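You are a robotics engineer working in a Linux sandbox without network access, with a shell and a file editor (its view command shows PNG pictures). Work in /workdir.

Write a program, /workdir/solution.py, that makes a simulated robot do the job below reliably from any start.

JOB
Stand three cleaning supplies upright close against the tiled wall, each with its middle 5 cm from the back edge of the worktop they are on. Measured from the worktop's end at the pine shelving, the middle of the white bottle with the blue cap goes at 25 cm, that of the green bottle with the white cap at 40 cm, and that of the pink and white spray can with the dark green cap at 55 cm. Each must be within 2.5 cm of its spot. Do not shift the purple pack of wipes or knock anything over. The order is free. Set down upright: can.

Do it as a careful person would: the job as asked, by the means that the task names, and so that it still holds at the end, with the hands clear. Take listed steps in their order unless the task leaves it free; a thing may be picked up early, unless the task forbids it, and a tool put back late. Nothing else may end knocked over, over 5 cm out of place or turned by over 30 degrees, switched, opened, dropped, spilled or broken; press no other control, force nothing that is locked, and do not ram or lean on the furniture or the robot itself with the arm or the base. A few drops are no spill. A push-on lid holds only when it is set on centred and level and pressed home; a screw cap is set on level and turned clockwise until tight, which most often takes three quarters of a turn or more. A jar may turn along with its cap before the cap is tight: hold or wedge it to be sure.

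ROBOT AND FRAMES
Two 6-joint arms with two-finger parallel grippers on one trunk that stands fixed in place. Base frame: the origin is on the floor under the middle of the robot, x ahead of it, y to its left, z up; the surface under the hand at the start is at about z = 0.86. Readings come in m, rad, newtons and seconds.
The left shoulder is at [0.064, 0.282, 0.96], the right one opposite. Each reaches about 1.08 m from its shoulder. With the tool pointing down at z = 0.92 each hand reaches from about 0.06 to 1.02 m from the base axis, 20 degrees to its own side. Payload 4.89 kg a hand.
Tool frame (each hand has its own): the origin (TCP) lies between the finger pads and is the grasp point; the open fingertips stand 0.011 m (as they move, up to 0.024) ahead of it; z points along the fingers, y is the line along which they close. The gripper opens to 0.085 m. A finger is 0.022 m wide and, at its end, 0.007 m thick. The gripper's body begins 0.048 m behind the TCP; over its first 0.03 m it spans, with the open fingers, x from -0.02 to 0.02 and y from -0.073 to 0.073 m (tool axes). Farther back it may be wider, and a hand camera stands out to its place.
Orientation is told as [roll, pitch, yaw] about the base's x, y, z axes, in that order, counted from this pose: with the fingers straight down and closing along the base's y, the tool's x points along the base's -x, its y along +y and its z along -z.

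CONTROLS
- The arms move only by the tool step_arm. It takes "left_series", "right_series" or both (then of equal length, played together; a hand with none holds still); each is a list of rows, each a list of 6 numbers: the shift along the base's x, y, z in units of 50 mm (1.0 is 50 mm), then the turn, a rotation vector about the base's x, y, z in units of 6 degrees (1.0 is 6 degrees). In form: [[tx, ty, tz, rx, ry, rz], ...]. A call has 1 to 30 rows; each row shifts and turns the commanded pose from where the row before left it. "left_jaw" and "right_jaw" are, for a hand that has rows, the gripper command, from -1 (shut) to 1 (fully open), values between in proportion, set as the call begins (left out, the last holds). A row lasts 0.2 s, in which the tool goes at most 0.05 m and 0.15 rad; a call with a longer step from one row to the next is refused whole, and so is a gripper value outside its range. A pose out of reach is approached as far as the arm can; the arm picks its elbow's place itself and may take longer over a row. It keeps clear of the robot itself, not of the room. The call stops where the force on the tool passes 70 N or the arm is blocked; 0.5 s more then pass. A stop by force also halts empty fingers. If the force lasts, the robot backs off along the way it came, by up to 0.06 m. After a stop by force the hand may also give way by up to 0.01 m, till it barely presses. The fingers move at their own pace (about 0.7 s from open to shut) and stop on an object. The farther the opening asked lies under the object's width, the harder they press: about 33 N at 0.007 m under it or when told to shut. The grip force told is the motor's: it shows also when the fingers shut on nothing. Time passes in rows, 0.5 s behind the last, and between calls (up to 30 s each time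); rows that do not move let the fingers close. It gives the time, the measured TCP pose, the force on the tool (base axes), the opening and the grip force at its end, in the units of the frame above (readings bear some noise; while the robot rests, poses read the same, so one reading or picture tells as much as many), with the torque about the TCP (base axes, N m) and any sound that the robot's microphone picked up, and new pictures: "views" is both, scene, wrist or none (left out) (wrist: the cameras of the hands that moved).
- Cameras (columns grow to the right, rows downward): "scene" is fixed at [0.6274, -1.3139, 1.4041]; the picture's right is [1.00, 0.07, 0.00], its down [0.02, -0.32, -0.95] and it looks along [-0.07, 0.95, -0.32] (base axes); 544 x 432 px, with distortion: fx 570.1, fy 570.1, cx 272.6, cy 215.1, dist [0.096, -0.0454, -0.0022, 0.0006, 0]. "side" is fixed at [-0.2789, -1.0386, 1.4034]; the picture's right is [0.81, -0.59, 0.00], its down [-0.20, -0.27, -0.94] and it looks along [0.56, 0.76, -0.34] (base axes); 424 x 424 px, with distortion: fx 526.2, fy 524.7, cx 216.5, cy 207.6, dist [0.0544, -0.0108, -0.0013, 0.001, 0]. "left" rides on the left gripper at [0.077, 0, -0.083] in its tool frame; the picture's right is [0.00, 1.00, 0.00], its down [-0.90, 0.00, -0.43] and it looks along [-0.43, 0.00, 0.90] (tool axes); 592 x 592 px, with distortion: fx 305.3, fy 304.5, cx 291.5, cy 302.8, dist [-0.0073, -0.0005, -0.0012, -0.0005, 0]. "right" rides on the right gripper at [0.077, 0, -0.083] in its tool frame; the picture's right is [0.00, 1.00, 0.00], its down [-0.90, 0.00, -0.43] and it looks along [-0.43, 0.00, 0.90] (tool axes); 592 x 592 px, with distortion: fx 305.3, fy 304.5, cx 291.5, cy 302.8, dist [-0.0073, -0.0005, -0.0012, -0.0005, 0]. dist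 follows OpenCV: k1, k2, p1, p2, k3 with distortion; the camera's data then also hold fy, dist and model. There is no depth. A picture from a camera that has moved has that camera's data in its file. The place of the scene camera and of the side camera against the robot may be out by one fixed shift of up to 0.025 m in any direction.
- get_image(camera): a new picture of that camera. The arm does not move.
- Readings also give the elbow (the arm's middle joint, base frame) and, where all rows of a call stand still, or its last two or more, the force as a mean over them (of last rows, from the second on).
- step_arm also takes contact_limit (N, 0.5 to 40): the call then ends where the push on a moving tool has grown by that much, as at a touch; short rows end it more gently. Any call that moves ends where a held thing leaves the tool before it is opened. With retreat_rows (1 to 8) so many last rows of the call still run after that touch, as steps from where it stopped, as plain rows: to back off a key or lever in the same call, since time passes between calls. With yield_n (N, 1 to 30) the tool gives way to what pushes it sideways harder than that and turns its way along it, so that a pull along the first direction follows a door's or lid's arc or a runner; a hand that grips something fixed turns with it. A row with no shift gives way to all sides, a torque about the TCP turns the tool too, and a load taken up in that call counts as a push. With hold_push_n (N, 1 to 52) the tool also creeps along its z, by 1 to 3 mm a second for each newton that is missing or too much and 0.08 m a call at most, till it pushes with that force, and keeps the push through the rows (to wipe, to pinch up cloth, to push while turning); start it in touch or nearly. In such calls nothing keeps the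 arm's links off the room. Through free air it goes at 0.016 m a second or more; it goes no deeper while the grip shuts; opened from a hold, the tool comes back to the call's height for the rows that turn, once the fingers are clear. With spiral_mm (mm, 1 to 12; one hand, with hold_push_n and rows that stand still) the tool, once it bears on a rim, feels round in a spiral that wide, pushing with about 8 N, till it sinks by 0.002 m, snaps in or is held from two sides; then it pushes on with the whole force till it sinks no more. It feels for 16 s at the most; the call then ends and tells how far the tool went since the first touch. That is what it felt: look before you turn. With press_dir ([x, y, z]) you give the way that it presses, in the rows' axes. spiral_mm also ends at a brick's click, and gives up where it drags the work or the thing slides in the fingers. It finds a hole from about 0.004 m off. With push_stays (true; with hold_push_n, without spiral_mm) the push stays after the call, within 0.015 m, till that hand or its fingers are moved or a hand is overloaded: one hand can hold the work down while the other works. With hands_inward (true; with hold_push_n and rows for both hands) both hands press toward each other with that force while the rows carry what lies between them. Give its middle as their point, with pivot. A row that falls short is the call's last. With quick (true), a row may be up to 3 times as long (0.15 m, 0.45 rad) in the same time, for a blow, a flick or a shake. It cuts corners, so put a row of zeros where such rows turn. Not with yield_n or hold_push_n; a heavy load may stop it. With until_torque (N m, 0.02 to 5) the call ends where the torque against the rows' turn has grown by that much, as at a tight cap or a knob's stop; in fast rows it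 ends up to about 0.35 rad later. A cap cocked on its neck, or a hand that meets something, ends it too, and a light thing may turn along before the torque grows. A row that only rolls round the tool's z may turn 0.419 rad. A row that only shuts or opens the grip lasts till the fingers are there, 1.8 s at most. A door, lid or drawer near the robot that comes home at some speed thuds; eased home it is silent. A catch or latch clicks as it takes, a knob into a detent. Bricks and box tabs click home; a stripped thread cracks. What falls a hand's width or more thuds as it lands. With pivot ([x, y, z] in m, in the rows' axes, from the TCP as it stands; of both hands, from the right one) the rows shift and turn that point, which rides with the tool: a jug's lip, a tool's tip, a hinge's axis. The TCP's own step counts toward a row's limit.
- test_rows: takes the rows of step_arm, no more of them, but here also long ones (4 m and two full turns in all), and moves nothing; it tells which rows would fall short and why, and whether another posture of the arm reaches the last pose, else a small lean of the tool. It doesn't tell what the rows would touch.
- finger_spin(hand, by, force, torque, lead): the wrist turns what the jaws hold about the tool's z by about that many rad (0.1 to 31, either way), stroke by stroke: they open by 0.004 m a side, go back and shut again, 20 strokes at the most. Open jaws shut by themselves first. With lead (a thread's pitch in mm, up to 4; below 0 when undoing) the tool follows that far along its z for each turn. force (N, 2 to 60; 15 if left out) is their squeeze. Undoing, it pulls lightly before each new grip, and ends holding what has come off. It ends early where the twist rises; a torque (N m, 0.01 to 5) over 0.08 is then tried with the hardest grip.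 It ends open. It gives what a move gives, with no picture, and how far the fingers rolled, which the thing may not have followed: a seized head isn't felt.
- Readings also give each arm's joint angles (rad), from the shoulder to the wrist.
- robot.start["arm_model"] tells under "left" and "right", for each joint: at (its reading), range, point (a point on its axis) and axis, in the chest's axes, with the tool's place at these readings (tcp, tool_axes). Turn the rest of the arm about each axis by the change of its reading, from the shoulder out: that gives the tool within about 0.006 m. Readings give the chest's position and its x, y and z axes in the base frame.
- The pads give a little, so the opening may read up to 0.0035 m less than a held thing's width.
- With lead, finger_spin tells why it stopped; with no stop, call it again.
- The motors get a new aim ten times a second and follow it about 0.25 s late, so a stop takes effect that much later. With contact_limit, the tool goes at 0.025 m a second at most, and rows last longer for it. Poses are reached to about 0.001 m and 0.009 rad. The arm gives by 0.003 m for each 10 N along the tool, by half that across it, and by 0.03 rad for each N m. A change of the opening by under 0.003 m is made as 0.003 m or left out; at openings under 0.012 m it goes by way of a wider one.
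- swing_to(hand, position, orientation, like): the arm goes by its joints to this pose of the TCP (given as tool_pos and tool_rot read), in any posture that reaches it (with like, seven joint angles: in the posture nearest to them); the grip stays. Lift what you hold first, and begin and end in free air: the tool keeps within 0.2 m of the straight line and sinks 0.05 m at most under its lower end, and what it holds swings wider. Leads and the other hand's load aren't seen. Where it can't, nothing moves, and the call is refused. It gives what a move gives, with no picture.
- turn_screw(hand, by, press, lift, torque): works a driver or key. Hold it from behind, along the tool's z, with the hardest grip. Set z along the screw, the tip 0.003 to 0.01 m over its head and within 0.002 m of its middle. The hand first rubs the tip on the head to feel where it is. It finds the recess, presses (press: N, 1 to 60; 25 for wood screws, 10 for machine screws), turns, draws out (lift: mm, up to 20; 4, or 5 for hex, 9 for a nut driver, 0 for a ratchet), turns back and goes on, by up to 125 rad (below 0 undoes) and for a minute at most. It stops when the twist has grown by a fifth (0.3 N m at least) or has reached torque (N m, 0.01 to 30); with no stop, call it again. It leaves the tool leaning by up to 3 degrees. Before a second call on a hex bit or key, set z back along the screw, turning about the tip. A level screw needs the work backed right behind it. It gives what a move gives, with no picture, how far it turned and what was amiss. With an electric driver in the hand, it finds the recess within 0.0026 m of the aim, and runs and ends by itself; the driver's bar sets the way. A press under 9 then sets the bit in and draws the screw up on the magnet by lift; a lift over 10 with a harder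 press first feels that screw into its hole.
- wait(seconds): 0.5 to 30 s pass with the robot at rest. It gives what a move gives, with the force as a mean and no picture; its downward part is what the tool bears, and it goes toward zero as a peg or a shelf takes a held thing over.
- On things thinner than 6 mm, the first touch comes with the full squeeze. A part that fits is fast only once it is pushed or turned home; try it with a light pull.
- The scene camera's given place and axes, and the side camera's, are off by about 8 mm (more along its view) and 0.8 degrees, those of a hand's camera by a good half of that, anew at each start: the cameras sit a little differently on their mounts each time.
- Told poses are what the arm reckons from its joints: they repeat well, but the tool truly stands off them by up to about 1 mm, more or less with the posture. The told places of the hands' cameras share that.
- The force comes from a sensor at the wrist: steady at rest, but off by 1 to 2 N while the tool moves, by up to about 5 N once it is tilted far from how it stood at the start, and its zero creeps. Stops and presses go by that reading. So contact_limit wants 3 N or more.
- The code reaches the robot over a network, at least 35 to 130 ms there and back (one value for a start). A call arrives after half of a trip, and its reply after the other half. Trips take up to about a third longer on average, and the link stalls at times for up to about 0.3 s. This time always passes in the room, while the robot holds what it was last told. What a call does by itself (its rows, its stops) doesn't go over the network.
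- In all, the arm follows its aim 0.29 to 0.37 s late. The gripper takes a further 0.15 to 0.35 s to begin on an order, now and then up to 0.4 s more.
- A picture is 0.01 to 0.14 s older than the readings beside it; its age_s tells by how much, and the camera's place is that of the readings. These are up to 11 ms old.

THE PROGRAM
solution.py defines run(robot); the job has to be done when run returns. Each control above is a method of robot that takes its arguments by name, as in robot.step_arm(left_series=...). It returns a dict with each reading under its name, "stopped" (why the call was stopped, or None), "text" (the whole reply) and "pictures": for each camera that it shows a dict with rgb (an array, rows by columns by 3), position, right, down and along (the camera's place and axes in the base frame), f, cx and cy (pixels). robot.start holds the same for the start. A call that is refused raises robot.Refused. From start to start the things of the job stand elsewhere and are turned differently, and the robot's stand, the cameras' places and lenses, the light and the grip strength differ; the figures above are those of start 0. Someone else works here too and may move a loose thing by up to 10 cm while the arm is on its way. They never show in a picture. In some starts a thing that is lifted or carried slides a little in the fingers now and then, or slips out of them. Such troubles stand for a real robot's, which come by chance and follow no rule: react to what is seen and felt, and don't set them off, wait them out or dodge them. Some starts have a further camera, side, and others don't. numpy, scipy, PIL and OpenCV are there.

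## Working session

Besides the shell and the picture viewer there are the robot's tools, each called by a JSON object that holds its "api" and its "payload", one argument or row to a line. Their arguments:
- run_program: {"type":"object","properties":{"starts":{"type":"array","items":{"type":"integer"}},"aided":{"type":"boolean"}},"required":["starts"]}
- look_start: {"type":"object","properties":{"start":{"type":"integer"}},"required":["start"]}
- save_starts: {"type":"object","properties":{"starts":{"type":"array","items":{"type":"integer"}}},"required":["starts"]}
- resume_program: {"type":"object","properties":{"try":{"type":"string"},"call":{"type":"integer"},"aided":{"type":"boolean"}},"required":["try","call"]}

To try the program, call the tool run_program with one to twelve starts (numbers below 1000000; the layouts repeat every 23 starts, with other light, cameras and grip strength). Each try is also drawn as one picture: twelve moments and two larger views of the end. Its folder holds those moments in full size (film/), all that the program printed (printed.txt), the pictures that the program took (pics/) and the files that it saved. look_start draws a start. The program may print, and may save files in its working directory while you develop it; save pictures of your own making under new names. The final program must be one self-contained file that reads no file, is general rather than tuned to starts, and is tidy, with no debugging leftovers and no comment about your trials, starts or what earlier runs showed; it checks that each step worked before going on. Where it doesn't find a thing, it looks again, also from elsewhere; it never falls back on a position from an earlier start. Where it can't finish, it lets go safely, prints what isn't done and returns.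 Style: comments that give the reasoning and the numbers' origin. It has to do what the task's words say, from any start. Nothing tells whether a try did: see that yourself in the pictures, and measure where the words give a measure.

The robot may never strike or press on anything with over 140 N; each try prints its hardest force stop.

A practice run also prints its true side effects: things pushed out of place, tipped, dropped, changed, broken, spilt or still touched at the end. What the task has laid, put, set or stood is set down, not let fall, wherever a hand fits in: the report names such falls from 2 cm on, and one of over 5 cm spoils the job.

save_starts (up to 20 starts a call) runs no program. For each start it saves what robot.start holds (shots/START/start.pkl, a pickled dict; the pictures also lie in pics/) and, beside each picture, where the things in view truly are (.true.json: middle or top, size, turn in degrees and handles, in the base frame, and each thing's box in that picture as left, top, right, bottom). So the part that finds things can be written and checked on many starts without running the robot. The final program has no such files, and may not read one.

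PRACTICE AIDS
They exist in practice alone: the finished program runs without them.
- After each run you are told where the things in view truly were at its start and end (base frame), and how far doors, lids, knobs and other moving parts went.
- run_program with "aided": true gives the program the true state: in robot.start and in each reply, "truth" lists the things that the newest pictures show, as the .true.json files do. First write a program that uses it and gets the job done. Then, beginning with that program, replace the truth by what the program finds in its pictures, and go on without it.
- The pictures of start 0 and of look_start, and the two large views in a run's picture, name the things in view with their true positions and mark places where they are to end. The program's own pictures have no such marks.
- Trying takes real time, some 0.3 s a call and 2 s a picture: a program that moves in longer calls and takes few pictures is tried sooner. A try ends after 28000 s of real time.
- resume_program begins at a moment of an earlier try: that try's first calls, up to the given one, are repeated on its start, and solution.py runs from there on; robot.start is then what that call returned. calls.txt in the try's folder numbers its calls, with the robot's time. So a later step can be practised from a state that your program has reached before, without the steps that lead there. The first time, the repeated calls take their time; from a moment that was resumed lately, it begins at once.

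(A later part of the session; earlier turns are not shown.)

{"api": "run_program", "payload": {
  "starts": [1,2,4,5,6,7,8,10],
  "aided": true
}}

```text
start 1: the program ran to its end; ended at 128 s after 64 calls; force stops 0; side effects: none; picture: runs/007_start1/film.png
truly, at the start (base frame, m): cream cleaner middle [0.572, 0.302, 0.963], turned 0.0 degrees; kitchen unit worktop top [0.591, -0.253, 0.86], turned -90.0 degrees; washing-up liquid middle [0.391, 0.182, 0.972], turned 0.0 degrees; air freshener can middle [0.42, -0.262, 0.957], turned -47.0 degrees; pack of floor wipes middle [0.246, -0.441, 0.886], turned 92.0 degrees; cream cleaner flip lid middle [0.572, 0.302, 1.07], turned to -0.0 degrees (shut 0.0, open 150.0); lid middle [0.42, -0.262, 1.05], turned -47.0 degrees; wooden scrubbing brush middle [0.54, 0.23, 0.907], turned 0.0 degrees; towel roll middle [0.616, 0.48, 1.051]; vinegar mister button middle [0.703, 0.37, 0.981], slid to -0.0 (shut 0.0, open 0.004); vinegar mister cap middle [0.703, 0.37, 0.978], turned -70.0 degrees; water mister button middle [0.734, 0.321, 0.981], slid to -0.0 (shut 0.0, open 0.004); water mister cap middle [0.734, 0.321, 0.978], turned -70.0 degrees; sponge middle [0.53, -0.22, 0.876]; sign slider middle [0.592, 0.523, 1.278], slid to 0.0 (shut 0.0, open 0.058); soap mister button middle [0.75, 0.378, 0.981], slid to -0.0 (shut 0.0, open 0.004)
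truly, at the end (base frame, m): cream cleaner middle [0.574, 0.301, 0.963], turned 0.0 degrees; kitchen unit worktop top [0.591, -0.253, 0.86], turned -90.0 degrees; washing-up liquid middle [0.935, -0.004, 0.973], turned 0.0 degrees; air freshener can middle [0.936, -0.154, 0.957], turned -17.0 degrees; pack of floor wipes middle [0.246, -0.441, 0.886], turned 92.0 degrees; cream cleaner flip lid middle [0.574, 0.301, 1.07], turned to -0.0 degrees (shut 0.0, open 150.0); sign slider middle [0.592, 0.523, 1.278], slid to 0.0 (shut 0.0, open 0.058); water mister button middle [0.734, 0.321, 0.981], slid to -0.0 (shut 0.0, open 0.004); water mister cap middle [0.734, 0.321, 0.978], turned -70.0 degrees; dishwasher sign middle [0.621, 0.528, 1.278], turned 0.0 degrees; vinegar mister button middle [0.703, 0.37, 0.981], slid to -0.0 (shut 0.0, open 0.004); vinegar mister cap middle [0.703, 0.37, 0.978], turned -70.0 degrees; wooden scrubbing brush middle [0.54, 0.23, 0.907], turned 0.0 degrees; towel roll middle [0.616, 0.48, 1.051]; sponge middle [0.53, -0.22, 0.876]; soap mister button middle [0.75, 0.378, 0.981], slid to -0.0 (shut 0.0, open 0.004)
truly, parts that move: cream cleaner flip lid turns from 0 (shut) to 150 (open) degrees: -0 at the start, -0 to -0 on the way, -0 at the end; vinegar mister button slides from 0 (shut) to 4 (open) mm: -0 at the start, -0 to -0 on the way, -0 at the end; water mister button slides from 0 (shut) to 4 (open) mm: -0 at the start, -0 to -0 on the way, -0 at the end; sign slider slides from 0 (shut) to 58 (open) mm: 0 at the start, 0 to 0 on the way, 0 at the end; soap mister button slides from 0 (shut) to 4 (open) mm: -0 at the start, -0 to -0 on the way, -0 at the end; top kitchen unit drawer slides from 0 (shut) to 655 (open)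 mm: 0 at the start, 0 to 0 on the way, 0 at the end
7 yaw 0 [0.391, 0.182, 0.972]
  over     t=20.8 [0.381 0.183 1.141] w 0.0851 fz 0.6 | rel   9   0 -168 [0.391, 0.182, 0.972] 0.0 0   
  around   t=23.6 [0.381 0.182 0.985] w 0.0851 fz 1.0 | rel   9   0 -13 [0.391, 0.182, 0.972] 0.0 0   
  lifted   t=29.1 [0.381 0.182 1.125] w 0.0495 fz -1.7 | rel   9   0 -12 [0.391, 0.181, 1.112] 0.0 1   
  carried  t=33.5 [ 0.862 -0.003  1.12 ] w 0.0495 fz -2.0 | rel   8  -2 -12 [0.871, -0.005, 1.107] 0.0 0   
  hover    t=39.8 [ 0.925 -0.003  1.01 ] w 0.0495 fz -1.9 | rel   9  -1 -12 [0.935, -0.005, 0.997] 0.0 1   
  touch    t=44.4 [ 0.926 -0.002  0.986] w 0.0495 fz -1.2 | rel   9  -1 -12 [0.935, -0.004, 0.973] 0.0 1  stopped in row 20 (r 
  back     t=49.3 [ 0.836 -0.002  1.031] w 0.0851 fz 1.4 | rel  99  -1 -57 [0.935, -0.004, 0.973] 0.0 0   
  up       t=51.5 [ 0.775 -0.002  1.161] w 0.0851 fz 0.5 | rel 159  -1 -187 [0.935, -0.004, 0.973] 0.0 0   
white bottle left h 0.160 tilt 38 yaw 0 [0.572, 0.302, 0.963]
  over     t=65.1 [0.561 0.302 1.131] w 0.0851 fz -3.6 | rel  10   0 -167 [0.572, 0.302, 0.963] 0.0 0   
  around   t=67.5 [0.562 0.302 1.02 ] w 0.0851 fz -3.9 | rel  10   0 -56 [0.572, 0.302, 0.963] 0.0 0   
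TROUBLE the left arm was stopped: stopped in row 8 (left hand): the held thing left the tool; the commanded pose is now the measured one
  trouble  t=72.3 [0.562 0.302 1.149] w 0.0000 fz -4.4 | rel  11   0 -185 [0.574, 0.301, 0.963] 0.0 0  stopped in row 8 (le 
  trouble2 t=78.0 [0.413 0.302 1.16 ] w 0.0851 fz -3.4 | rel 161   0 -196 [0.574, 0.301, 0.963] 0.0 0   
spray can right h 0.138 tilt 49 yaw -59 [0.42, -0.262, 0.957]
  over     t=87.7 [ 0.415 -0.254  1.13 ] w 0.0851 fz 1.6 | rel   9   0 -173 [0.42, -0.262, 0.957] -47.0 0   
  around   t=90.3 [ 0.415 -0.253  0.998] w 0.0851 fz 0.8 | rel   9   0 -40 [0.42, -0.262, 0.957] -47.0 0   
  lifted   t=95.9 [ 0.416 -0.254  1.142] w 0.0568 fz -2.9 | rel  10   0 -40 [0.421, -0.262, 1.101] -47.0 0   
  carried  t=100.0 [ 0.861 -0.148  1.132] w 0.0568 fz -2.7 | rel  10   0 -40 [0.87, -0.154, 1.092] -17.0 0   
  hover    t=106.4 [ 0.927 -0.148  1.023] w 0.0568 fz -1.9 | rel  10   0 -40 [0.936, -0.154, 0.983] -17.0 0   
  touch    t=111.2 [ 0.927 -0.148  0.998] w 0.0568 fz -1.4 | rel  11   0 -40 [0.936, -0.154, 0.958] -17.0 0  stopped in row 20 (r 
  back     t=116.1 [ 0.848 -0.103  1.043] w 0.0851 fz 0.5 | rel 101   0 -86 [0.936, -0.154, 0.957] -17.0 0   
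  up       t=118.3 [ 0.797 -0.074  1.16 ] w 0.0851 fz 0.6 | rel 160   0 -202 [0.936, -0.154, 0.957] -17.0 0

start 2: the program ran to its end; ended at 151 s after 73 calls; force stops 0; side effects: none; picture: runs/007_start2/film.png
truly, at the start (base frame, m): cream cleaner middle [0.241, 0.177, 0.963], turned 0.0 degrees; kitchen unit worktop top [0.591, -0.253, 0.86], turned -90.0 degrees; washing-up liquid middle [0.459, 0.005, 0.972], turned 0.0 degrees; air freshener can middle [0.428, 0.12, 0.957], turned 26.0 degrees; pack of floor wipes middle [0.279, -0.126, 0.886], turned -98.0 degrees; lid middle [0.428, 0.12, 1.05], turned 26.0 degrees; sponge middle [0.53, -0.22, 0.876]; sign slider middle [0.592, 0.523, 1.278], slid to 0.0 (shut 0.0, open 0.058); towel roll middle [0.616, 0.48, 1.051]; steel scourer middle [0.64, -0.28, 0.877]; cream cleaner flip lid middle [0.241, 0.177, 1.07], turned to -0.0 degrees (shut 0.0, open 150.0); dishwasher sign middle [0.621, 0.528, 1.278], turned 0.0 degrees; nail brush middle [0.615, -0.03, 0.877], turned 88.0 degrees; wooden scrubbing brush middle [0.54, 0.23, 0.907], turned 0.0 degrees; spray arm middle [0.545, -0.02, 0.868], turned 84.0 degrees; vinegar bowl middle [0.55, -0.39, 0.894], turned 0.0 degrees
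truly, at the end (base frame, m): cream cleaner middle [0.934, 0.145, 0.963], turned 23.0 degrees; kitchen unit worktop top [0.591, -0.253, 0.86], turned -90.0 degrees; washing-up liquid middle [0.937, -0.004, 0.972], turned 0.0 degrees; air freshener can middle [0.936, -0.153, 0.957], turned -4.0 degrees; pack of floor wipes middle [0.279, -0.126, 0.886], turned -98.0 degrees; sign slider middle [0.592, 0.523, 1.278], slid to 0.0 (shut 0.0, open 0.058); water mister button middle [0.734, 0.321, 0.981], slid to -0.0 (shut 0.0, open 0.004); water mister cap middle [0.734, 0.321, 0.978], turned -70.0 degrees; dishwasher sign middle [0.621, 0.528, 1.278], turned 0.0 degrees; vinegar mister button middle [0.703, 0.37, 0.981], slid to -0.0 (shut 0.0, open 0.004); vinegar mister cap middle [0.703, 0.37, 0.978], turned -70.0 degrees; wooden scrubbing brush middle [0.54, 0.23, 0.907], turned 0.0 degrees; towel roll middle [0.616, 0.48, 1.051]; sponge middle [0.53, -0.22, 0.876]; soap mister button middle [0.75, 0.378, 0.981], slid to -0.0 (shut 0.0, open 0.004); soap mister cap middle [0.75, 0.378, 0.978], turned -70.0 degrees
truly, parts that move: sign slider slides from 0 (shut) to 58 (open) mm: 0 at the start, 0 to 0 on the way, 0 at the end; cream cleaner flip lid turns from 0 (shut) to 150 (open) degrees: -0 at the start, -0 to -0 on the way, -0 at the end; water mister button slides from 0 (shut) to 4 (open) mm: -0 at the start, -0 to -0 on the way, -0 at the end; vinegar mister button slides from 0 (shut) to 4 (open) mm: -0 at the start, -0 to -0 on the way, -0 at the end; sesame jar clip turns from 0 (shut) to 80 (open) degrees: -0 at the start, -0 to -0 on the way, -0 at the end; top kitchen unit drawer slides from 0 (shut) to 655 (open) mm: 0 at the start, 0 to 0 on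 the way, 0 at the end; soap mister button slides from 0 (shut) to 4 (open) mm: -0 at the start, -0 to -0 on the way, -0 at the end
5  0.005 1.119] w 0.0496 fz -3.3 | rel   9   0  -8 [0.459, 0.004, 1.111] 0.0 0   
  carried  t=33.8 [ 0.861 -0.003  1.115] w 0.0496 fz -3.4 | rel  10   0  -7 [0.871, -0.004, 1.108] 0.0 1   
  hover    t=40.2 [ 0.926 -0.003  1.005] w 0.0496 fz -3.1 | rel   9   0  -7 [0.936, -0.004, 0.997] 0.0 0   
  touch    t=44.9 [ 0.926 -0.003  0.98 ] w 0.0496 fz -1.7 | rel  10  -1  -7 [0.937, -0.004, 0.973] 0.0 0  stopped in row 20 (r 
  back     t=49.9 [ 0.837 -0.003  1.025] w 0.0851 fz -0.1 | rel 100   0 -53 [0.937, -0.004, 0.972] 0.0 0   
  up       t=52.1 [ 0.776 -0.004  1.16 ] w 0.0851 fz -0.7 | rel 160   0 -188 [0.937, -0.004, 0.972] 0.0 0   
white bottle left h 0.172 tilt 27 yaw 0 [0.241, 0.177, 0.963]
  over     t=64.6 [0.234 0.177 1.13 ] w 0.0851 fz 1.2 | rel   6   0 -166 [0.241, 0.177, 0.963] 0.0 0   
  around   t=67.2 [0.234 0.177 1.032] w 0.0851 fz 1.2 | rel   7   0 -69 [0.241, 0.177, 0.963] 0.0 0   
  lifted   t=74.2 [0.233 0.177 1.298] w 0.0445 fz -6.4 | rel   6   0 -69 [0.24, 0.177, 1.229] 0.0 1   
  carried  t=79.8 [0.861 0.145 1.167] w 0.0445 fz -5.6 | rel   6   0 -69 [0.867, 0.147, 1.097] 21.0 1   
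  hover    t=86.2 [0.929 0.145 1.058] w 0.0445 fz -5.4 | rel   6   0 -69 [0.935, 0.147, 0.988] 20.0 1   
  touch    t=91.0 [0.929 0.145 1.033] w 0.0445 fz -3.6 | rel   6   0 -69 [0.935, 0.147, 0.963] 20.0 1  stopped in row 20 (l 
  back     t=96.0 [0.844 0.114 1.078] w 0.0851 fz 0.4 | rel  95  -1 -114 [0.934, 0.145, 0.963] 23.0 0   
  up       t=98.0 [0.788 0.094 1.16 ] w 0.0851 fz 0.7 | rel 154  -1 -196 [0.934, 0.145, 0.963] 23.0 0   
spray can right h 0.138 tilt 49 yaw 0 [0.428, 0.12, 0.957]
  over     t=111.0 [0.418 0.12  1.13 ] w 0.0851 fz 0.4 | rel  10   0 -173 [0.428, 0.12, 0.957] 26.0 0   
  around   t=113.7 [0.418 0.12  0.998] w 0.0851 fz 0.2 | rel  10   0 -41 [0.428, 0.12, 0.957] 26.0 0   
  lifted   t=119.2 [0.418 0.12  1.141] w 0.0563 fz -3.0 | rel  10   0 -41 [0.429, 0.12, 1.1] 26.0 1   
  carried  t=123.7 [ 0.86  -0.149  1.132] w 0.0563 fz -3.2 | rel  10   0 -41 [0.869, -0.154, 1.091] -4.0 1   
  hover    t=130.0 [ 0.927 -0.148  1.023] w 0.0563 fz -2.7 | rel  10  -1 -40 [0.935, -0.154, 0.983] -4.0 1   
  touch    t=134.8 [ 0.927 -0.148  0.998] w 0.0563 fz -1.9 | rel  10   0 -40 [0.936, -0.154, 0.958] -4.0 0  stopped in row 20 (r 
  back     t=139.5 [ 0.849 -0.103  1.043] w 0.0848 fz 0.1 | rel 100   0 -86 [0.936, -0.153, 0.957] -4.0 0   
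  up       t=141.8 [ 0.796 -0.074  1.16 ] w 0.0848 fz 0.1 | rel 160   0 -202 [0.936, -0.153, 0.957] -4.0 0

start 4: the program ran to its end; ended at 145 s after 72 calls; force stops 0; side effects: none; picture: runs/007_start4/film.png
truly, at the start (base frame, m): cream cleaner middle [0.475, -0.131, 0.963], turned 0.0 degrees; kitchen unit worktop top [0.641, -0.303, 0.86], turned -90.0 degrees; washing-up liquid middle [0.366, -0.042, 0.972], turned 0.0 degrees; air freshener can middle [0.373, -0.497, 0.957], turned 117.0 degrees; pack of floor wipes middle [0.326, -0.735, 0.886], turned 163.0 degrees; vinegar bowl middle [0.6, -0.44, 0.894], turned 0.0 degrees; lid middle [0.373, -0.497, 1.05], turned 117.0 degrees; mug middle [0.59, -0.61, 0.907], turned 150.0 degrees; wooden scrubbing brush middle [0.59, 0.18, 0.907], turned 0.0 degrees; cream cleaner flip lid middle [0.475, -0.131, 1.07], turned to -0.0 degrees (shut 0.0, open 150.0); water jug middle [0.83, -0.44, 0.965], turned -160.0 degrees; steel scourer middle [0.69, -0.33, 0.877]; mug middle [0.6, -0.73, 0.907], turned -145.0 degrees; water mister button middle [0.784, 0.271, 0.981], slid to -0.0 (shut 0.0, open 0.004); water mister cap middle [0.784, 0.271, 0.978], turned -70.0 degrees; sponge middle [0.58, -0.27, 0.876]
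truly, at the end (base frame, m): cream cleaner middle [0.986, 0.097, 0.963], turned 30.0 degrees; kitchen unit worktop top [0.641, -0.303, 0.86], turned -90.0 degrees; washing-up liquid middle [0.985, -0.053, 0.973], turned -1.0 degrees; air freshener can middle [0.986, -0.204, 0.957], turned 28.0 degrees; pack of floor wipes middle [0.326, -0.735, 0.886], turned 163.0 degrees; sign slider middle [0.642, 0.473, 1.278], slid to 0.0 (shut 0.0, open 0.058); water mister button middle [0.784, 0.271, 0.981], slid to -0.0 (shut 0.0, open 0.004); dishwasher sign middle [0.671, 0.478, 1.278], turned 0.0 degrees; water mister cap middle [0.784, 0.271, 0.978], turned -70.0 degrees; vinegar mister button middle [0.753, 0.32, 0.981], slid to -0.0 (shut 0.0, open 0.004); vinegar mister cap middle [0.753, 0.32, 0.978], turned -70.0 degrees; wooden scrubbing brush middle [0.59, 0.18, 0.907], turned 0.0 degrees; towel roll middle [0.666, 0.43, 1.051]; sponge middle [0.58, -0.27, 0.876]; soap mister button middle [0.8, 0.328, 0.981], slid to -0.0 (shut 0.0, open 0.004); soap mister cap middle [0.8, 0.328, 0.978], turned -70.0 degrees
truly, parts that move: cream cleaner flip lid turns from 0 (shut) to 150 (open) degrees: -0 at the start, -0 to -0 on the way, -0 at the end; water mister button slides from 0 (shut) to 4 (open) mm: -0 at the start, -0 to -0 on the way, -0 at the end; sign slider slides from 0 (shut) to 58 (open) mm: 0 at the start, 0 to 0 on the way, 0 at the end; vinegar mister button slides from 0 (shut) to 4 (open) mm: -0 at the start, -0 to -0 on the way, -0 at the end; soap mister button slides from 0 (shut) to 4 (open) mm: -0 at the start, -0 to -0 on the way, -0 at the end; top kitchen unit drawer slides from 0 (shut) to 655 (open) mm: 0 at the start, 0 to 0 on the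 way, 0 at the end
 -7 [0.366, -0.042, 1.111] 0.0 0   
  carried  t=33.1 [ 0.911 -0.053  1.115] w 0.0497 fz -5.0 | rel   9   0  -8 [0.921, -0.053, 1.107] -1.0 1   
  hover    t=39.4 [ 0.975 -0.053  1.005] w 0.0497 fz -4.6 | rel  10   0  -7 [0.985, -0.053, 0.997] -1.0 1   
  touch    t=44.1 [ 0.975 -0.053  0.98 ] w 0.0497 fz -2.8 | rel  10   0  -7 [0.985, -0.053, 0.973] -1.0 0  stopped in row 20 (r 
  back     t=49.0 [ 0.885 -0.053  1.026] w 0.0852 fz -1.8 | rel  99   0 -52 [0.985, -0.053, 0.973] -1.0 0   
  up       t=51.3 [ 0.825 -0.052  1.16 ] w 0.0852 fz -1.7 | rel 160   0 -186 [0.985, -0.053, 0.973] -1.0 0   
spray can right h 0.138 tilt 49 yaw 59 [0.373, -0.497, 0.957]
  over     t=62.6 [ 0.369 -0.506  1.132] w 0.0852 fz 0.9 | rel  10   0 -174 [0.373, -0.497, 0.957] 117.0 0   
  around   t=65.2 [ 0.368 -0.505  0.998] w 0.0852 fz 1.1 | rel   9   0 -41 [0.373, -0.497, 0.957] 117.0 0   
  lifted   t=70.7 [ 0.368 -0.505  1.141] w 0.0568 fz -3.1 | rel   9   0 -39 [0.373, -0.497, 1.101] 117.0 0   
  carried  t=76.7 [ 0.911 -0.199  1.132] w 0.0568 fz -5.4 | rel  10   0 -41 [0.92, -0.204, 1.091] 28.0 0   
  hover    t=83.0 [ 0.977 -0.199  1.024] w 0.0568 fz -5.1 | rel  10   0 -42 [0.986, -0.204, 0.982] 28.0 0   
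  touch    t=87.7 [ 0.977 -0.199  0.999] w 0.0568 fz -3.8 | rel  10   0 -41 [0.986, -0.204, 0.958] 28.0 0  stopped in row 20 (r 
  back     t=92.7 [ 0.899 -0.154  1.044] w 0.0852 fz -1.9 | rel 100   0 -87 [0.986, -0.204, 0.957] 28.0 0   
  up       t=94.9 [ 0.847 -0.124  1.161] w 0.0852 fz -2.3 | rel 160   0 -203 [0.986, -0.204, 0.957] 28.0 0   
white bottle right h 0.140 tilt 55 yaw 0 [0.475, -0.131, 0.963]
  over     t=104.1 [ 0.465 -0.132  1.129] w 0.0852 fz -1.3 | rel  10   0 -166 [0.475, -0.131, 0.963] 0.0 0   
  around   t=106.7 [ 0.464 -0.132  1.001] w 0.0852 fz -1.3 | rel  10   0 -37 [0.475, -0.131, 0.963] 0.0 0   
  lifted   t=112.2 [ 0.465 -0.131  1.137] w 0.0452 fz -8.5 | rel  10   0 -38 [0.476, -0.131, 1.099] 0.0 0   
  carried  t=116.5 [0.911 0.092 1.135] w 0.0452 fz -7.2 | rel  10   0 -38 [0.92, 0.097, 1.096] 30.0 0   
  hover    t=122.8 [0.978 0.092 1.024] w 0.0452 fz -7.2 | rel   9   0 -38 [0.986, 0.097, 0.986] 30.0 0   
  touch    t=127.4 [0.977 0.092 1.001] w 0.0452 fz -3.0 | rel  10   0 -38 [0.986, 0.097, 0.963] 30.0 0  stopped in row 19 (r 
  back     t=132.7 [0.899 0.047 1.046] w 0.0848 fz -0.1 | rel 100   0 -83 [0.986, 0.097, 0.963] 30.0 0   
  up       t=134.9 [0.847 0.017 1.16 ] w 0.0848 fz -0.4 | rel 160   0 -196 [0.986, 0.097, 0.963] 30.0 0

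start 5: the program ran to its end; ended at 127 s after 64 calls; force stops 0; side effects: none; picture: runs/007_start5/film.png
truly, at the start (base frame, m): cream cleaner middle [0.463, 0.246, 0.963], turned 0.0 degrees; kitchen unit worktop top [0.591, -0.203, 0.86], turned -90.0 degrees; washing-up liquid middle [0.293, 0.178, 0.972], turned 0.0 degrees; air freshener can middle [0.228, -0.119, 0.957], turned 71.0 degrees; pack of floor wipes middle [0.337, -0.414, 0.886], turned -171.0 degrees; cream cleaner flip lid middle [0.463, 0.246, 1.07], turned to -0.0 degrees (shut 0.0, open 150.0); lid middle [0.228, -0.119, 1.05], turned 71.0 degrees; wooden scrubbing brush middle [0.54, 0.28, 0.907], turned 0.0 degrees; sponge middle [0.53, -0.17, 0.876]; water mister cap middle [0.734, 0.371, 0.978], turned -70.0 degrees; vinegar mister cap middle [0.703, 0.42, 0.978], turned -70.0 degrees; towel roll middle [0.616, 0.53, 1.051]; sign slider middle [0.592, 0.573, 1.278], slid to 0.0 (shut 0.0, open 0.058); dishwasher sign middle [0.621, 0.578, 1.278], turned 0.0 degrees; spray arm middle [0.545, 0.03, 0.868], turned 84.0 degrees; nail brush middle [0.615, 0.02, 0.877], turned 88.0 degrees
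truly, at the end (base frame, m): cream cleaner middle [0.459, 0.243, 0.963], turned 2.0 degrees; kitchen unit worktop top [0.591, -0.203, 0.86], turned -90.0 degrees; washing-up liquid middle [0.937, 0.049, 0.972], turned 0.0 degrees; air freshener can middle [0.936, -0.104, 0.957], turned 81.0 degrees; pack of floor wipes middle [0.337, -0.414, 0.886], turned -171.0 degrees; cream cleaner flip lid middle [0.459, 0.242, 1.07], turned to -0.0 degrees (shut 0.0, open 150.0); sign slider middle [0.592, 0.573, 1.278], slid to 0.0 (shut 0.0, open 0.058); water mister button middle [0.734, 0.371, 0.981], slid to -0.0 (shut 0.0, open 0.004); dishwasher sign middle [0.621, 0.578, 1.278], turned 0.0 degrees; water mister cap middle [0.734, 0.371, 0.978], turned -70.0 degrees; vinegar mister button middle [0.703, 0.42, 0.981], slid to -0.0 (shut 0.0, open 0.004); vinegar mister cap middle [0.703, 0.42, 0.978], turned -70.0 degrees; towel roll middle [0.616, 0.53, 1.051]; wooden scrubbing brush middle [0.54, 0.28, 0.907], turned 0.0 degrees; sponge middle [0.53, -0.17, 0.876]; soap mister button middle [0.75, 0.428, 0.981], slid to -0.0 (shut 0.0, open 0.004)
truly, parts that move: cream cleaner flip lid turns from 0 (shut) to 150 (open) degrees: -0 at the start, -0 to -0 on the way, -0 at the end; sign slider slides from 0 (shut) to 58 (open) mm: 0 at the start, 0 to 0 on the way, 0 at the end; water mister button slides from 0 (shut) to 4 (open) mm: -0 at the start, -0 to -0 on the way, -0 at the end; vinegar mister button slides from 0 (shut) to 4 (open) mm: -0 at the start, -0 to -0 on the way, -0 at the end; soap mister button slides from 0 (shut) to 4 (open) mm: -0 at the start, -0 to -0 on the way, -0 at the end
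ttle left h 0.172 tilt 27 yaw 0 [0.463, 0.246, 0.963]
  over     t=18.3 [0.455 0.246 1.13 ] w 0.0851 fz 0.3 | rel   7   0 -167 [0.463, 0.246, 0.963] 0.0 0   
  around   t=20.9 [0.456 0.246 1.032] w 0.0851 fz -0.3 | rel   6   0 -68 [0.463, 0.246, 0.963] 0.0 0   
TROUBLE the left arm was stopped: stopped in row 8 (left hand): the held thing left the tool; the commanded pose is now the measured one
  trouble  t=26.1 [0.456 0.246 1.166] w 0.0000 fz -0.8 | rel   8  -2 -201 [0.464, 0.243, 0.964] 2.0 2  stopped in row 8 (le 
  trouble2 t=32.1 [0.305 0.246 1.16 ] w 0.0851 fz -0.8 | rel 153  -2 -197 [0.459, 0.243, 0.963] 2.0 0   
spray can right h 0.138 tilt 49 yaw -40 [0.228, -0.119, 0.957]
  over     t=42.9 [ 0.221 -0.113  1.13 ] w 0.0851 fz 0.0 | rel   9   0 -173 [0.228, -0.119, 0.957] 71.0 0   
  around   t=45.7 [ 0.22  -0.113  0.998] w 0.0851 fz 0.5 | rel  10   0 -41 [0.228, -0.119, 0.957] 71.0 0   
  lifted   t=51.3 [ 0.22  -0.113  1.141] w 0.0570 fz -3.3 | rel  10   0 -40 [0.228, -0.12, 1.101] 71.0 0   
  carried  t=56.5 [ 0.861 -0.098  1.132] w 0.0570 fz -2.6 | rel  10   0 -40 [0.87, -0.104, 1.092] 81.0 1   
  hover    t=62.9 [ 0.927 -0.098  1.023] w 0.0570 fz -2.4 | rel  10   0 -40 [0.936, -0.104, 0.982] 81.0 0   
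  touch    t=67.8 [ 0.927 -0.098  0.998] w 0.0570 fz -1.2 | rel  11  -1 -40 [0.936, -0.104, 0.958] 81.0 0  stopped in row 20 (r 
  back     t=72.7 [ 0.849 -0.053  1.043] w 0.0851 fz 0.0 | rel 101   0 -86 [0.936, -0.104, 0.957] 81.0 0   
  up       t=75.1 [ 0.797 -0.023  1.16 ] w 0.0851 fz 0.1 | rel 160   0 -203 [0.936, -0.104, 0.957] 81.0 0   
green bottle left h 0.140 tilt 37 yaw 0 [0.293, 0.178, 0.972]
  over     t=85.0 [0.283 0.178 1.141] w 0.0851 fz -0.4 | rel  10   0 -168 [0.293, 0.178, 0.972] 0.0 0   
  around   t=87.8 [0.283 0.178 1.   ] w 0.0851 fz -0.5 | rel  10   0 -27 [0.293, 0.178, 0.972] 0.0 0   
  lifted   t=93.5 [0.283 0.178 1.14 ] w 0.0492 fz -4.6 | rel   9   0 -27 [0.293, 0.178, 1.112] 0.0 0   
  carried  t=98.5 [0.861 0.047 1.134] w 0.0492 fz -3.5 | rel  10   1 -27 [0.871, 0.049, 1.107] 0.0 0   
  hover    t=104.9 [0.927 0.047 1.025] w 0.0492 fz -2.8 | rel  10   1 -26 [0.937, 0.049, 0.998] 0.0 0   
  touch    t=109.9 [0.926 0.047 1.   ] w 0.0492 fz -1.7 | rel  10   1 -26 [0.937, 0.049, 0.973] 0.0 0  stopped in row 21 (l 
  back     t=115.0 [0.837 0.047 1.044] w 0.0851 fz -0.8 | rel 100   1 -72 [0.937, 0.049, 0.972] 0.0 0   
  up       t=117.4 [0.776 0.048 1.161] w 0.0851 fz -1.2 | rel 160   1 -188 [0.937, 0.049, 0.972] 0.0 0

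start 6: the program ran to its end; ended at 147 s after 72 calls; force stops 0; side effects: none; picture: runs/007_start6/film.png
truly, at the start (base frame, m): cream cleaner middle [0.277, 0.185, 0.963], turned 0.0 degrees; kitchen unit worktop top [0.591, -0.253, 0.86], turned -90.0 degrees; washing-up liquid middle [0.554, 0.154, 0.972], turned 0.0 degrees; air freshener can middle [0.424, -0.192, 0.957], turned -64.0 degrees; pack of floor wipes middle [0.332, -0.516, 0.886], turned -168.0 degrees; lid middle [0.424, -0.192, 1.05], turned -64.0 degrees; cream cleaner flip lid middle [0.277, 0.185, 1.07], turned to -0.0 degrees (shut 0.0, open 150.0); sponge middle [0.53, -0.22, 0.876]; nail brush middle [0.615, -0.03, 0.877], turned 88.0 degrees; spray arm middle [0.545, -0.02, 0.868], turned 84.0 degrees; steel scourer middle [0.64, -0.28, 0.877]; vinegar bowl middle [0.55, -0.39, 0.894], turned 0.0 degrees; wooden scrubbing brush middle [0.54, 0.23, 0.907], turned 0.0 degrees; water jug middle [0.78, -0.39, 0.965], turned -160.0 degrees; towel roll middle [0.616, 0.48, 1.051]
truly, at the end (base frame, m): cream cleaner middle [0.935, 0.143, 0.963], turned 22.0 degrees; kitchen unit worktop top [0.591, -0.253, 0.86], turned -90.0 degrees; washing-up liquid middle [0.935, -0.003, 0.972], turned 0.0 degrees; air freshener can middle [0.936, -0.153, 0.957], turned -54.0 degrees; pack of floor wipes middle [0.332, -0.516, 0.886], turned -168.0 degrees; sign slider middle [0.592, 0.523, 1.278], slid to 0.0 (shut 0.0, open 0.058); water mister button middle [0.734, 0.321, 0.981], slid to -0.0 (shut 0.0, open 0.004); water mister cap middle [0.734, 0.321, 0.978], turned -70.0 degrees; dishwasher sign middle [0.621, 0.528, 1.278], turned 0.0 degrees; vinegar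 mister button middle [0.703, 0.37, 0.981], slid to -0.0 (shut 0.0, open 0.004); vinegar mister cap middle [0.703, 0.37, 0.978], turned -70.0 degrees; wooden scrubbing brush middle [0.54, 0.23, 0.907], turned 0.0 degrees; towel roll middle [0.616, 0.48, 1.051]; sponge middle [0.53, -0.22, 0.876]; soap mister button middle [0.75, 0.378, 0.981], slid to -0.0 (shut 0.0, open 0.004); soap mister cap middle [0.75, 0.378, 0.978], turned -70.0 degrees
truly, parts that move: cream cleaner flip lid turns from 0 (shut) to 150 (open) degrees: -0 at the start, -0 to -0 on the way, -0 at the end; sign slider slides from 0 (shut) to 58 (open) mm: 0 at the start, 0 to 0 on the way, 0 at the end; water mister button slides from 0 (shut) to 4 (open) mm: -0 at the start, -0 to -0 on the way, -0 at the end; vinegar mister button slides from 0 (shut) to 4 (open) mm: -0 at the start, -0 to -0 on the way, -0 at the end; soap mister button slides from 0 (shut) to 4 (open) mm: -0 at the start, -0 to -0 on the way, -0 at the end; top kitchen unit drawer slides from 0 (shut) to 655 (open) mm: 0 at the start, 0 to 0 on the way, 0 at the end
fz -2.3 | rel   9   0 -11 [0.554, 0.154, 1.113] 0.0 0   
  carried  t=33.1 [ 0.862 -0.003  1.12 ] w 0.0496 fz -2.2 | rel   9   0 -12 [0.871, -0.003, 1.107] 0.0 0   
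  hover    t=39.5 [ 0.926 -0.003  1.011] w 0.0496 fz -2.0 | rel   9   0 -11 [0.935, -0.003, 0.999] 0.0 0   
  touch    t=44.4 [ 0.925 -0.003  0.984] w 0.0496 fz 0.1 | rel  10   0 -11 [0.935, -0.003, 0.973] 0.0 0  stopped in row 21 (r 
  back     t=49.5 [ 0.835 -0.003  1.03 ] w 0.0852 fz 1.2 | rel  99   0 -57 [0.935, -0.003, 0.972] 0.0 0   
  up       t=51.8 [ 0.775 -0.003  1.16 ] w 0.0852 fz 0.7 | rel 159   0 -187 [0.935, -0.003, 0.972] 0.0 0   
white bottle left h 0.172 tilt 27 yaw 0 [0.277, 0.185, 0.963]
  over     t=62.9 [0.269 0.185 1.13 ] w 0.0852 fz 1.0 | rel   7   0 -166 [0.277, 0.185, 0.963] 0.0 0   
  around   t=65.5 [0.27  0.185 1.033] w 0.0852 fz 1.5 | rel   7   0 -69 [0.277, 0.185, 0.963] 0.0 0   
  lifted   t=71.1 [0.27  0.185 1.169] w 0.0444 fz -6.3 | rel   6   0 -69 [0.277, 0.185, 1.099] 0.0 1   
  carried  t=76.0 [0.862 0.144 1.166] w 0.0444 fz -5.9 | rel   6   0 -69 [0.868, 0.146, 1.097] 21.0 1   
  hover    t=82.5 [0.929 0.144 1.058] w 0.0444 fz -6.3 | rel   6   0 -69 [0.935, 0.146, 0.988] 20.0 1   
  touch    t=87.3 [0.929 0.144 1.033] w 0.0444 fz -4.0 | rel   6   0 -69 [0.936, 0.145, 0.963] 20.0 1  stopped in row 20 (l 
  back     t=92.4 [0.844 0.113 1.078] w 0.0852 fz 0.8 | rel  95  -2 -115 [0.935, 0.143, 0.963] 22.0 0   
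  up       t=94.5 [0.789 0.093 1.16 ] w 0.0852 fz 0.3 | rel 154  -2 -196 [0.935, 0.143, 0.963] 22.0 0   
spray can right h 0.138 tilt 49 yaw -40 [0.424, -0.192, 0.957]
  over     t=106.2 [ 0.416 -0.185  1.131] w 0.0852 fz 1.6 | rel  10   0 -174 [0.424, -0.192, 0.957] -64.0 0   
  around   t=108.9 [ 0.416 -0.186  0.998] w 0.0852 fz 1.9 | rel   9   0 -40 [0.424, -0.192, 0.957] -64.0 0   
  lifted   t=114.7 [ 0.416 -0.186  1.141] w 0.0569 fz -2.1 | rel   9   0 -40 [0.424, -0.192, 1.101] -63.0 0   
  carried  t=118.8 [ 0.861 -0.147  1.133] w 0.0569 fz -1.5 | rel  10   0 -39 [0.87, -0.153, 1.093] -54.0 0   
  hover    t=125.2 [ 0.928 -0.147  1.023] w 0.0569 fz -1.4 | rel   9   0 -40 [0.936, -0.152, 0.983] -54.0 0   
  touch    t=130.0 [ 0.928 -0.148  0.998] w 0.0569 fz 0.5 | rel   9   0 -39 [0.936, -0.153, 0.958] -54.0 0  stopped in row 20 (r 
  back     t=135.1 [ 0.849 -0.102  1.043] w 0.0852 fz 1.1 | rel 100   0 -85 [0.936, -0.153, 0.957] -54.0 0   
  up       t=137.4 [ 0.798 -0.073  1.16 ] w 0.0852 fz 0.8 | rel 159   0 -202 [0.936, -0.153, 0.957] -54.0 0

start 7: the program ran to its end; ended at 145 s after 72 calls; force stops 0; side effects: none; picture: runs/007_start7/film.png
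truly, at the start (base frame, m): cream cleaner middle [0.38, 0.051, 0.963], turned 0.0 degrees; kitchen unit worktop top [0.591, -0.253, 0.86], turned -90.0 degrees; washing-up liquid middle [0.281, -0.1, 0.972], turned 0.0 degrees; air freshener can middle [0.418, -0.12, 0.957], turned 79.0 degrees; pack of floor wipes middle [0.299, -0.434, 0.886], turned 20.0 degrees; cream cleaner flip lid middle [0.38, 0.051, 1.07], turned to -0.0 degrees (shut 0.0, open 150.0); lid middle [0.418, -0.12, 1.05], turned 79.0 degrees; wooden scrubbing brush middle [0.54, 0.23, 0.907], turned 0.0 degrees; towel roll middle [0.616, 0.48, 1.051]; vinegar mister button middle [0.703, 0.37, 0.981], slid to -0.0 (shut 0.0, open 0.004); vinegar mister cap middle [0.703, 0.37, 0.978], turned -70.0 degrees; water mister button middle [0.734, 0.321, 0.981], slid to -0.0 (shut 0.0, open 0.004); water mister cap middle [0.734, 0.321, 0.978], turned -70.0 degrees; vinegar bowl middle [0.55, -0.39, 0.894], turned 0.0 degrees; sign slider middle [0.592, 0.523, 1.278], slid to 0.0 (shut 0.0, open 0.058); sponge middle [0.53, -0.22, 0.876]
truly, at the end (base frame, m): cream cleaner middle [0.935, 0.147, 0.963], turned 10.0 degrees; kitchen unit worktop top [0.591, -0.253, 0.86], turned -90.0 degrees; washing-up liquid middle [0.936, -0.001, 0.972], turned 10.0 degrees; air freshener can middle [0.936, -0.153, 0.957], turned 69.0 degrees; pack of floor wipes middle [0.299, -0.434, 0.886], turned 20.0 degrees; sign slider middle [0.592, 0.523, 1.278], slid to 0.0 (shut 0.0, open 0.058); water mister button middle [0.734, 0.321, 0.981], slid to -0.0 (shut 0.0, open 0.004); dishwasher sign middle [0.621, 0.528, 1.278], turned 0.0 degrees; water mister cap middle [0.734, 0.321, 0.978], turned -70.0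 degrees; vinegar mister button middle [0.703, 0.37, 0.981], slid to -0.0 (shut 0.0, open 0.004); vinegar mister cap middle [0.703, 0.37, 0.978], turned -70.0 degrees; towel roll middle [0.616, 0.48, 1.051]; wooden scrubbing brush middle [0.54, 0.23, 0.907], turned 0.0 degrees; sponge middle [0.53, -0.22, 0.876]; soap mister button middle [0.75, 0.378, 0.981], slid to -0.0 (shut 0.0, open 0.004); soap mister cap middle [0.75, 0.378, 0.978], turned -70.0 degrees
truly, parts that move: cream cleaner flip lid turns from 0 (shut) to 150 (open) degrees: -0 at the start, -0 to -0 on the way, -0 at the end; vinegar mister button slides from 0 (shut) to 4 (open) mm: -0 at the start, -0 to -0 on the way, -0 at the end; water mister button slides from 0 (shut) to 4 (open) mm: -0 at the start, -0 to -0 on the way, -0 at the end; sign slider slides from 0 (shut) to 58 (open) mm: 0 at the start, 0 to 0 on the way, 0 at the end; top kitchen unit drawer slides from 0 (shut) to 655 (open) mm: 0 at the start, 0 to 0 on the way, 0 at the end; soap mister button slides from 0 (shut) to 4 (open) mm: -0 at the start, -0 to -0 on the way, -0 at the end
| rel   8   0 -57 [0.379, 0.051, 1.1] 0.0 1   
  carried  t=32.0 [0.862 0.146 1.154] w 0.0451 fz -5.3 | rel   8   0 -56 [0.87, 0.147, 1.098] 10.0 0   
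  hover    t=38.2 [0.925 0.145 1.046] w 0.0451 fz -4.9 | rel   9   0 -57 [0.935, 0.147, 0.988] 10.0 0   
  touch    t=42.9 [0.925 0.145 1.019] w 0.0451 fz -3.9 | rel   9   0 -56 [0.934, 0.147, 0.963] 10.0 0  stopped in row 20 (l 
  back     t=47.6 [0.837 0.13  1.064] w 0.0847 fz 0.9 | rel  99   0 -101 [0.935, 0.147, 0.963] 10.0 0   
  up       t=49.5 [0.777 0.119 1.16 ] w 0.0847 fz 1.1 | rel 160   0 -197 [0.935, 0.147, 0.963] 10.0 0   
green bottle right h 0.140 tilt 37 yaw 0 [0.281, -0.1, 0.972]
  over     t=63.8 [ 0.271 -0.1    1.141] w 0.0852 fz -1.6 | rel  10   0 -168 [0.281, -0.1, 0.972] 0.0 0   
  around   t=66.3 [ 0.271 -0.101  1.   ] w 0.0852 fz -0.9 | rel  10   0 -27 [0.281, -0.1, 0.972] 0.0 0   
  lifted   t=71.7 [ 0.271 -0.1    1.139] w 0.0492 fz -3.8 | rel  10   0 -26 [0.282, -0.1, 1.113] -1.0 1   
  carried  t=77.4 [ 0.861 -0.006  1.135] w 0.0492 fz -4.1 | rel   9   0 -26 [0.871, -0.004, 1.108] 10.0 1   
  hover    t=83.6 [ 0.927 -0.004  1.025] w 0.0492 fz -4.2 | rel  10   0 -26 [0.937, -0.002, 0.998] 10.0 1   
  touch    t=88.3 [ 0.927 -0.004  1.   ] w 0.0492 fz -2.8 | rel  10   0 -26 [0.937, -0.002, 0.973] 10.0 1  stopped in row 20 (r 
  back     t=92.9 [ 0.838 -0.02   1.045] w 0.0852 fz -1.0 | rel  99   1 -72 [0.936, -0.001, 0.972] 10.0 0   
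  up       t=95.0 [ 0.779 -0.029  1.16 ] w 0.0852 fz -0.4 | rel 159   0 -188 [0.936, -0.001, 0.972] 10.0 0   
spray can right h 0.138 tilt 49 yaw -20 [0.418, -0.12, 0.957]
  over     t=106.3 [ 0.409 -0.116  1.131] w 0.0852 fz -1.7 | rel  10   0 -174 [0.418, -0.12, 0.957] 79.0 0   
  around   t=108.8 [ 0.409 -0.117  0.998] w 0.0852 fz -0.4 | rel   9   0 -40 [0.418, -0.12, 0.957] 79.0 0   
  lifted   t=114.1 [ 0.409 -0.116  1.141] w 0.0564 fz -4.4 | rel   9   0 -40 [0.417, -0.12, 1.101] 79.0 0   
  carried  t=118.0 [ 0.862 -0.148  1.134] w 0.0564 fz -4.6 | rel   9   0 -39 [0.869, -0.153, 1.094] 68.0 0   
  hover    t=124.2 [ 0.927 -0.148  1.024] w 0.0564 fz -3.4 | rel   9   0 -39 [0.935, -0.153, 0.984] 69.0 0   
  touch    t=129.0 [ 0.928 -0.148  0.998] w 0.0564 fz -3.5 | rel   9   0 -39 [0.936, -0.153, 0.958] 69.0 0  stopped in row 21 (r 
  back     t=133.7 [ 0.849 -0.104  1.043] w 0.0852 fz -0.9 | rel  99   0 -86 [0.936, -0.153, 0.957] 69.0 0   
  up       t=135.8 [ 0.798 -0.074  1.159] w 0.0852 fz -1.7 | rel 159   0 -202 [0.936, -0.153, 0.957] 69.0 0

start 8: the program ran to its end; ended at 146 s after 72 calls; force stops 0; side effects: none; picture: runs/007_start8/film.png
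truly, at the start (base frame, m): cream cleaner middle [0.299, 0.132, 0.963], turned 0.0 degrees; kitchen unit worktop top [0.641, -0.303, 0.86], turned -90.0 degrees; washing-up liquid middle [0.275, -0.101, 0.972], turned 0.0 degrees; air freshener can middle [0.456, -0.501, 0.957], turned -52.0 degrees; pack of floor wipes middle [0.34, -0.675, 0.886], turned -10.0 degrees; cream cleaner flip lid middle [0.299, 0.132, 1.07], turned to -0.0 degrees (shut 0.0, open 150.0); wooden scrubbing brush middle [0.59, 0.18, 0.907], turned 0.0 degrees; lid middle [0.456, -0.501, 1.05], turned -52.0 degrees; water mister button middle [0.784, 0.271, 0.981], slid to -0.0 (shut 0.0, open 0.004); water mister cap middle [0.784, 0.271, 0.978], turned -70.0 degrees; vinegar mister cap middle [0.753, 0.32, 0.978], turned -70.0 degrees; towel roll middle [0.666, 0.43, 1.051]; sponge middle [0.58, -0.27, 0.876]; soap mister button middle [0.8, 0.328, 0.981], slid to -0.0 (shut 0.0, open 0.004); soap mister cap middle [0.8, 0.328, 0.978], turned -70.0 degrees; sign slider middle [0.642, 0.473, 1.278], slid to 0.0 (shut 0.0, open 0.058)
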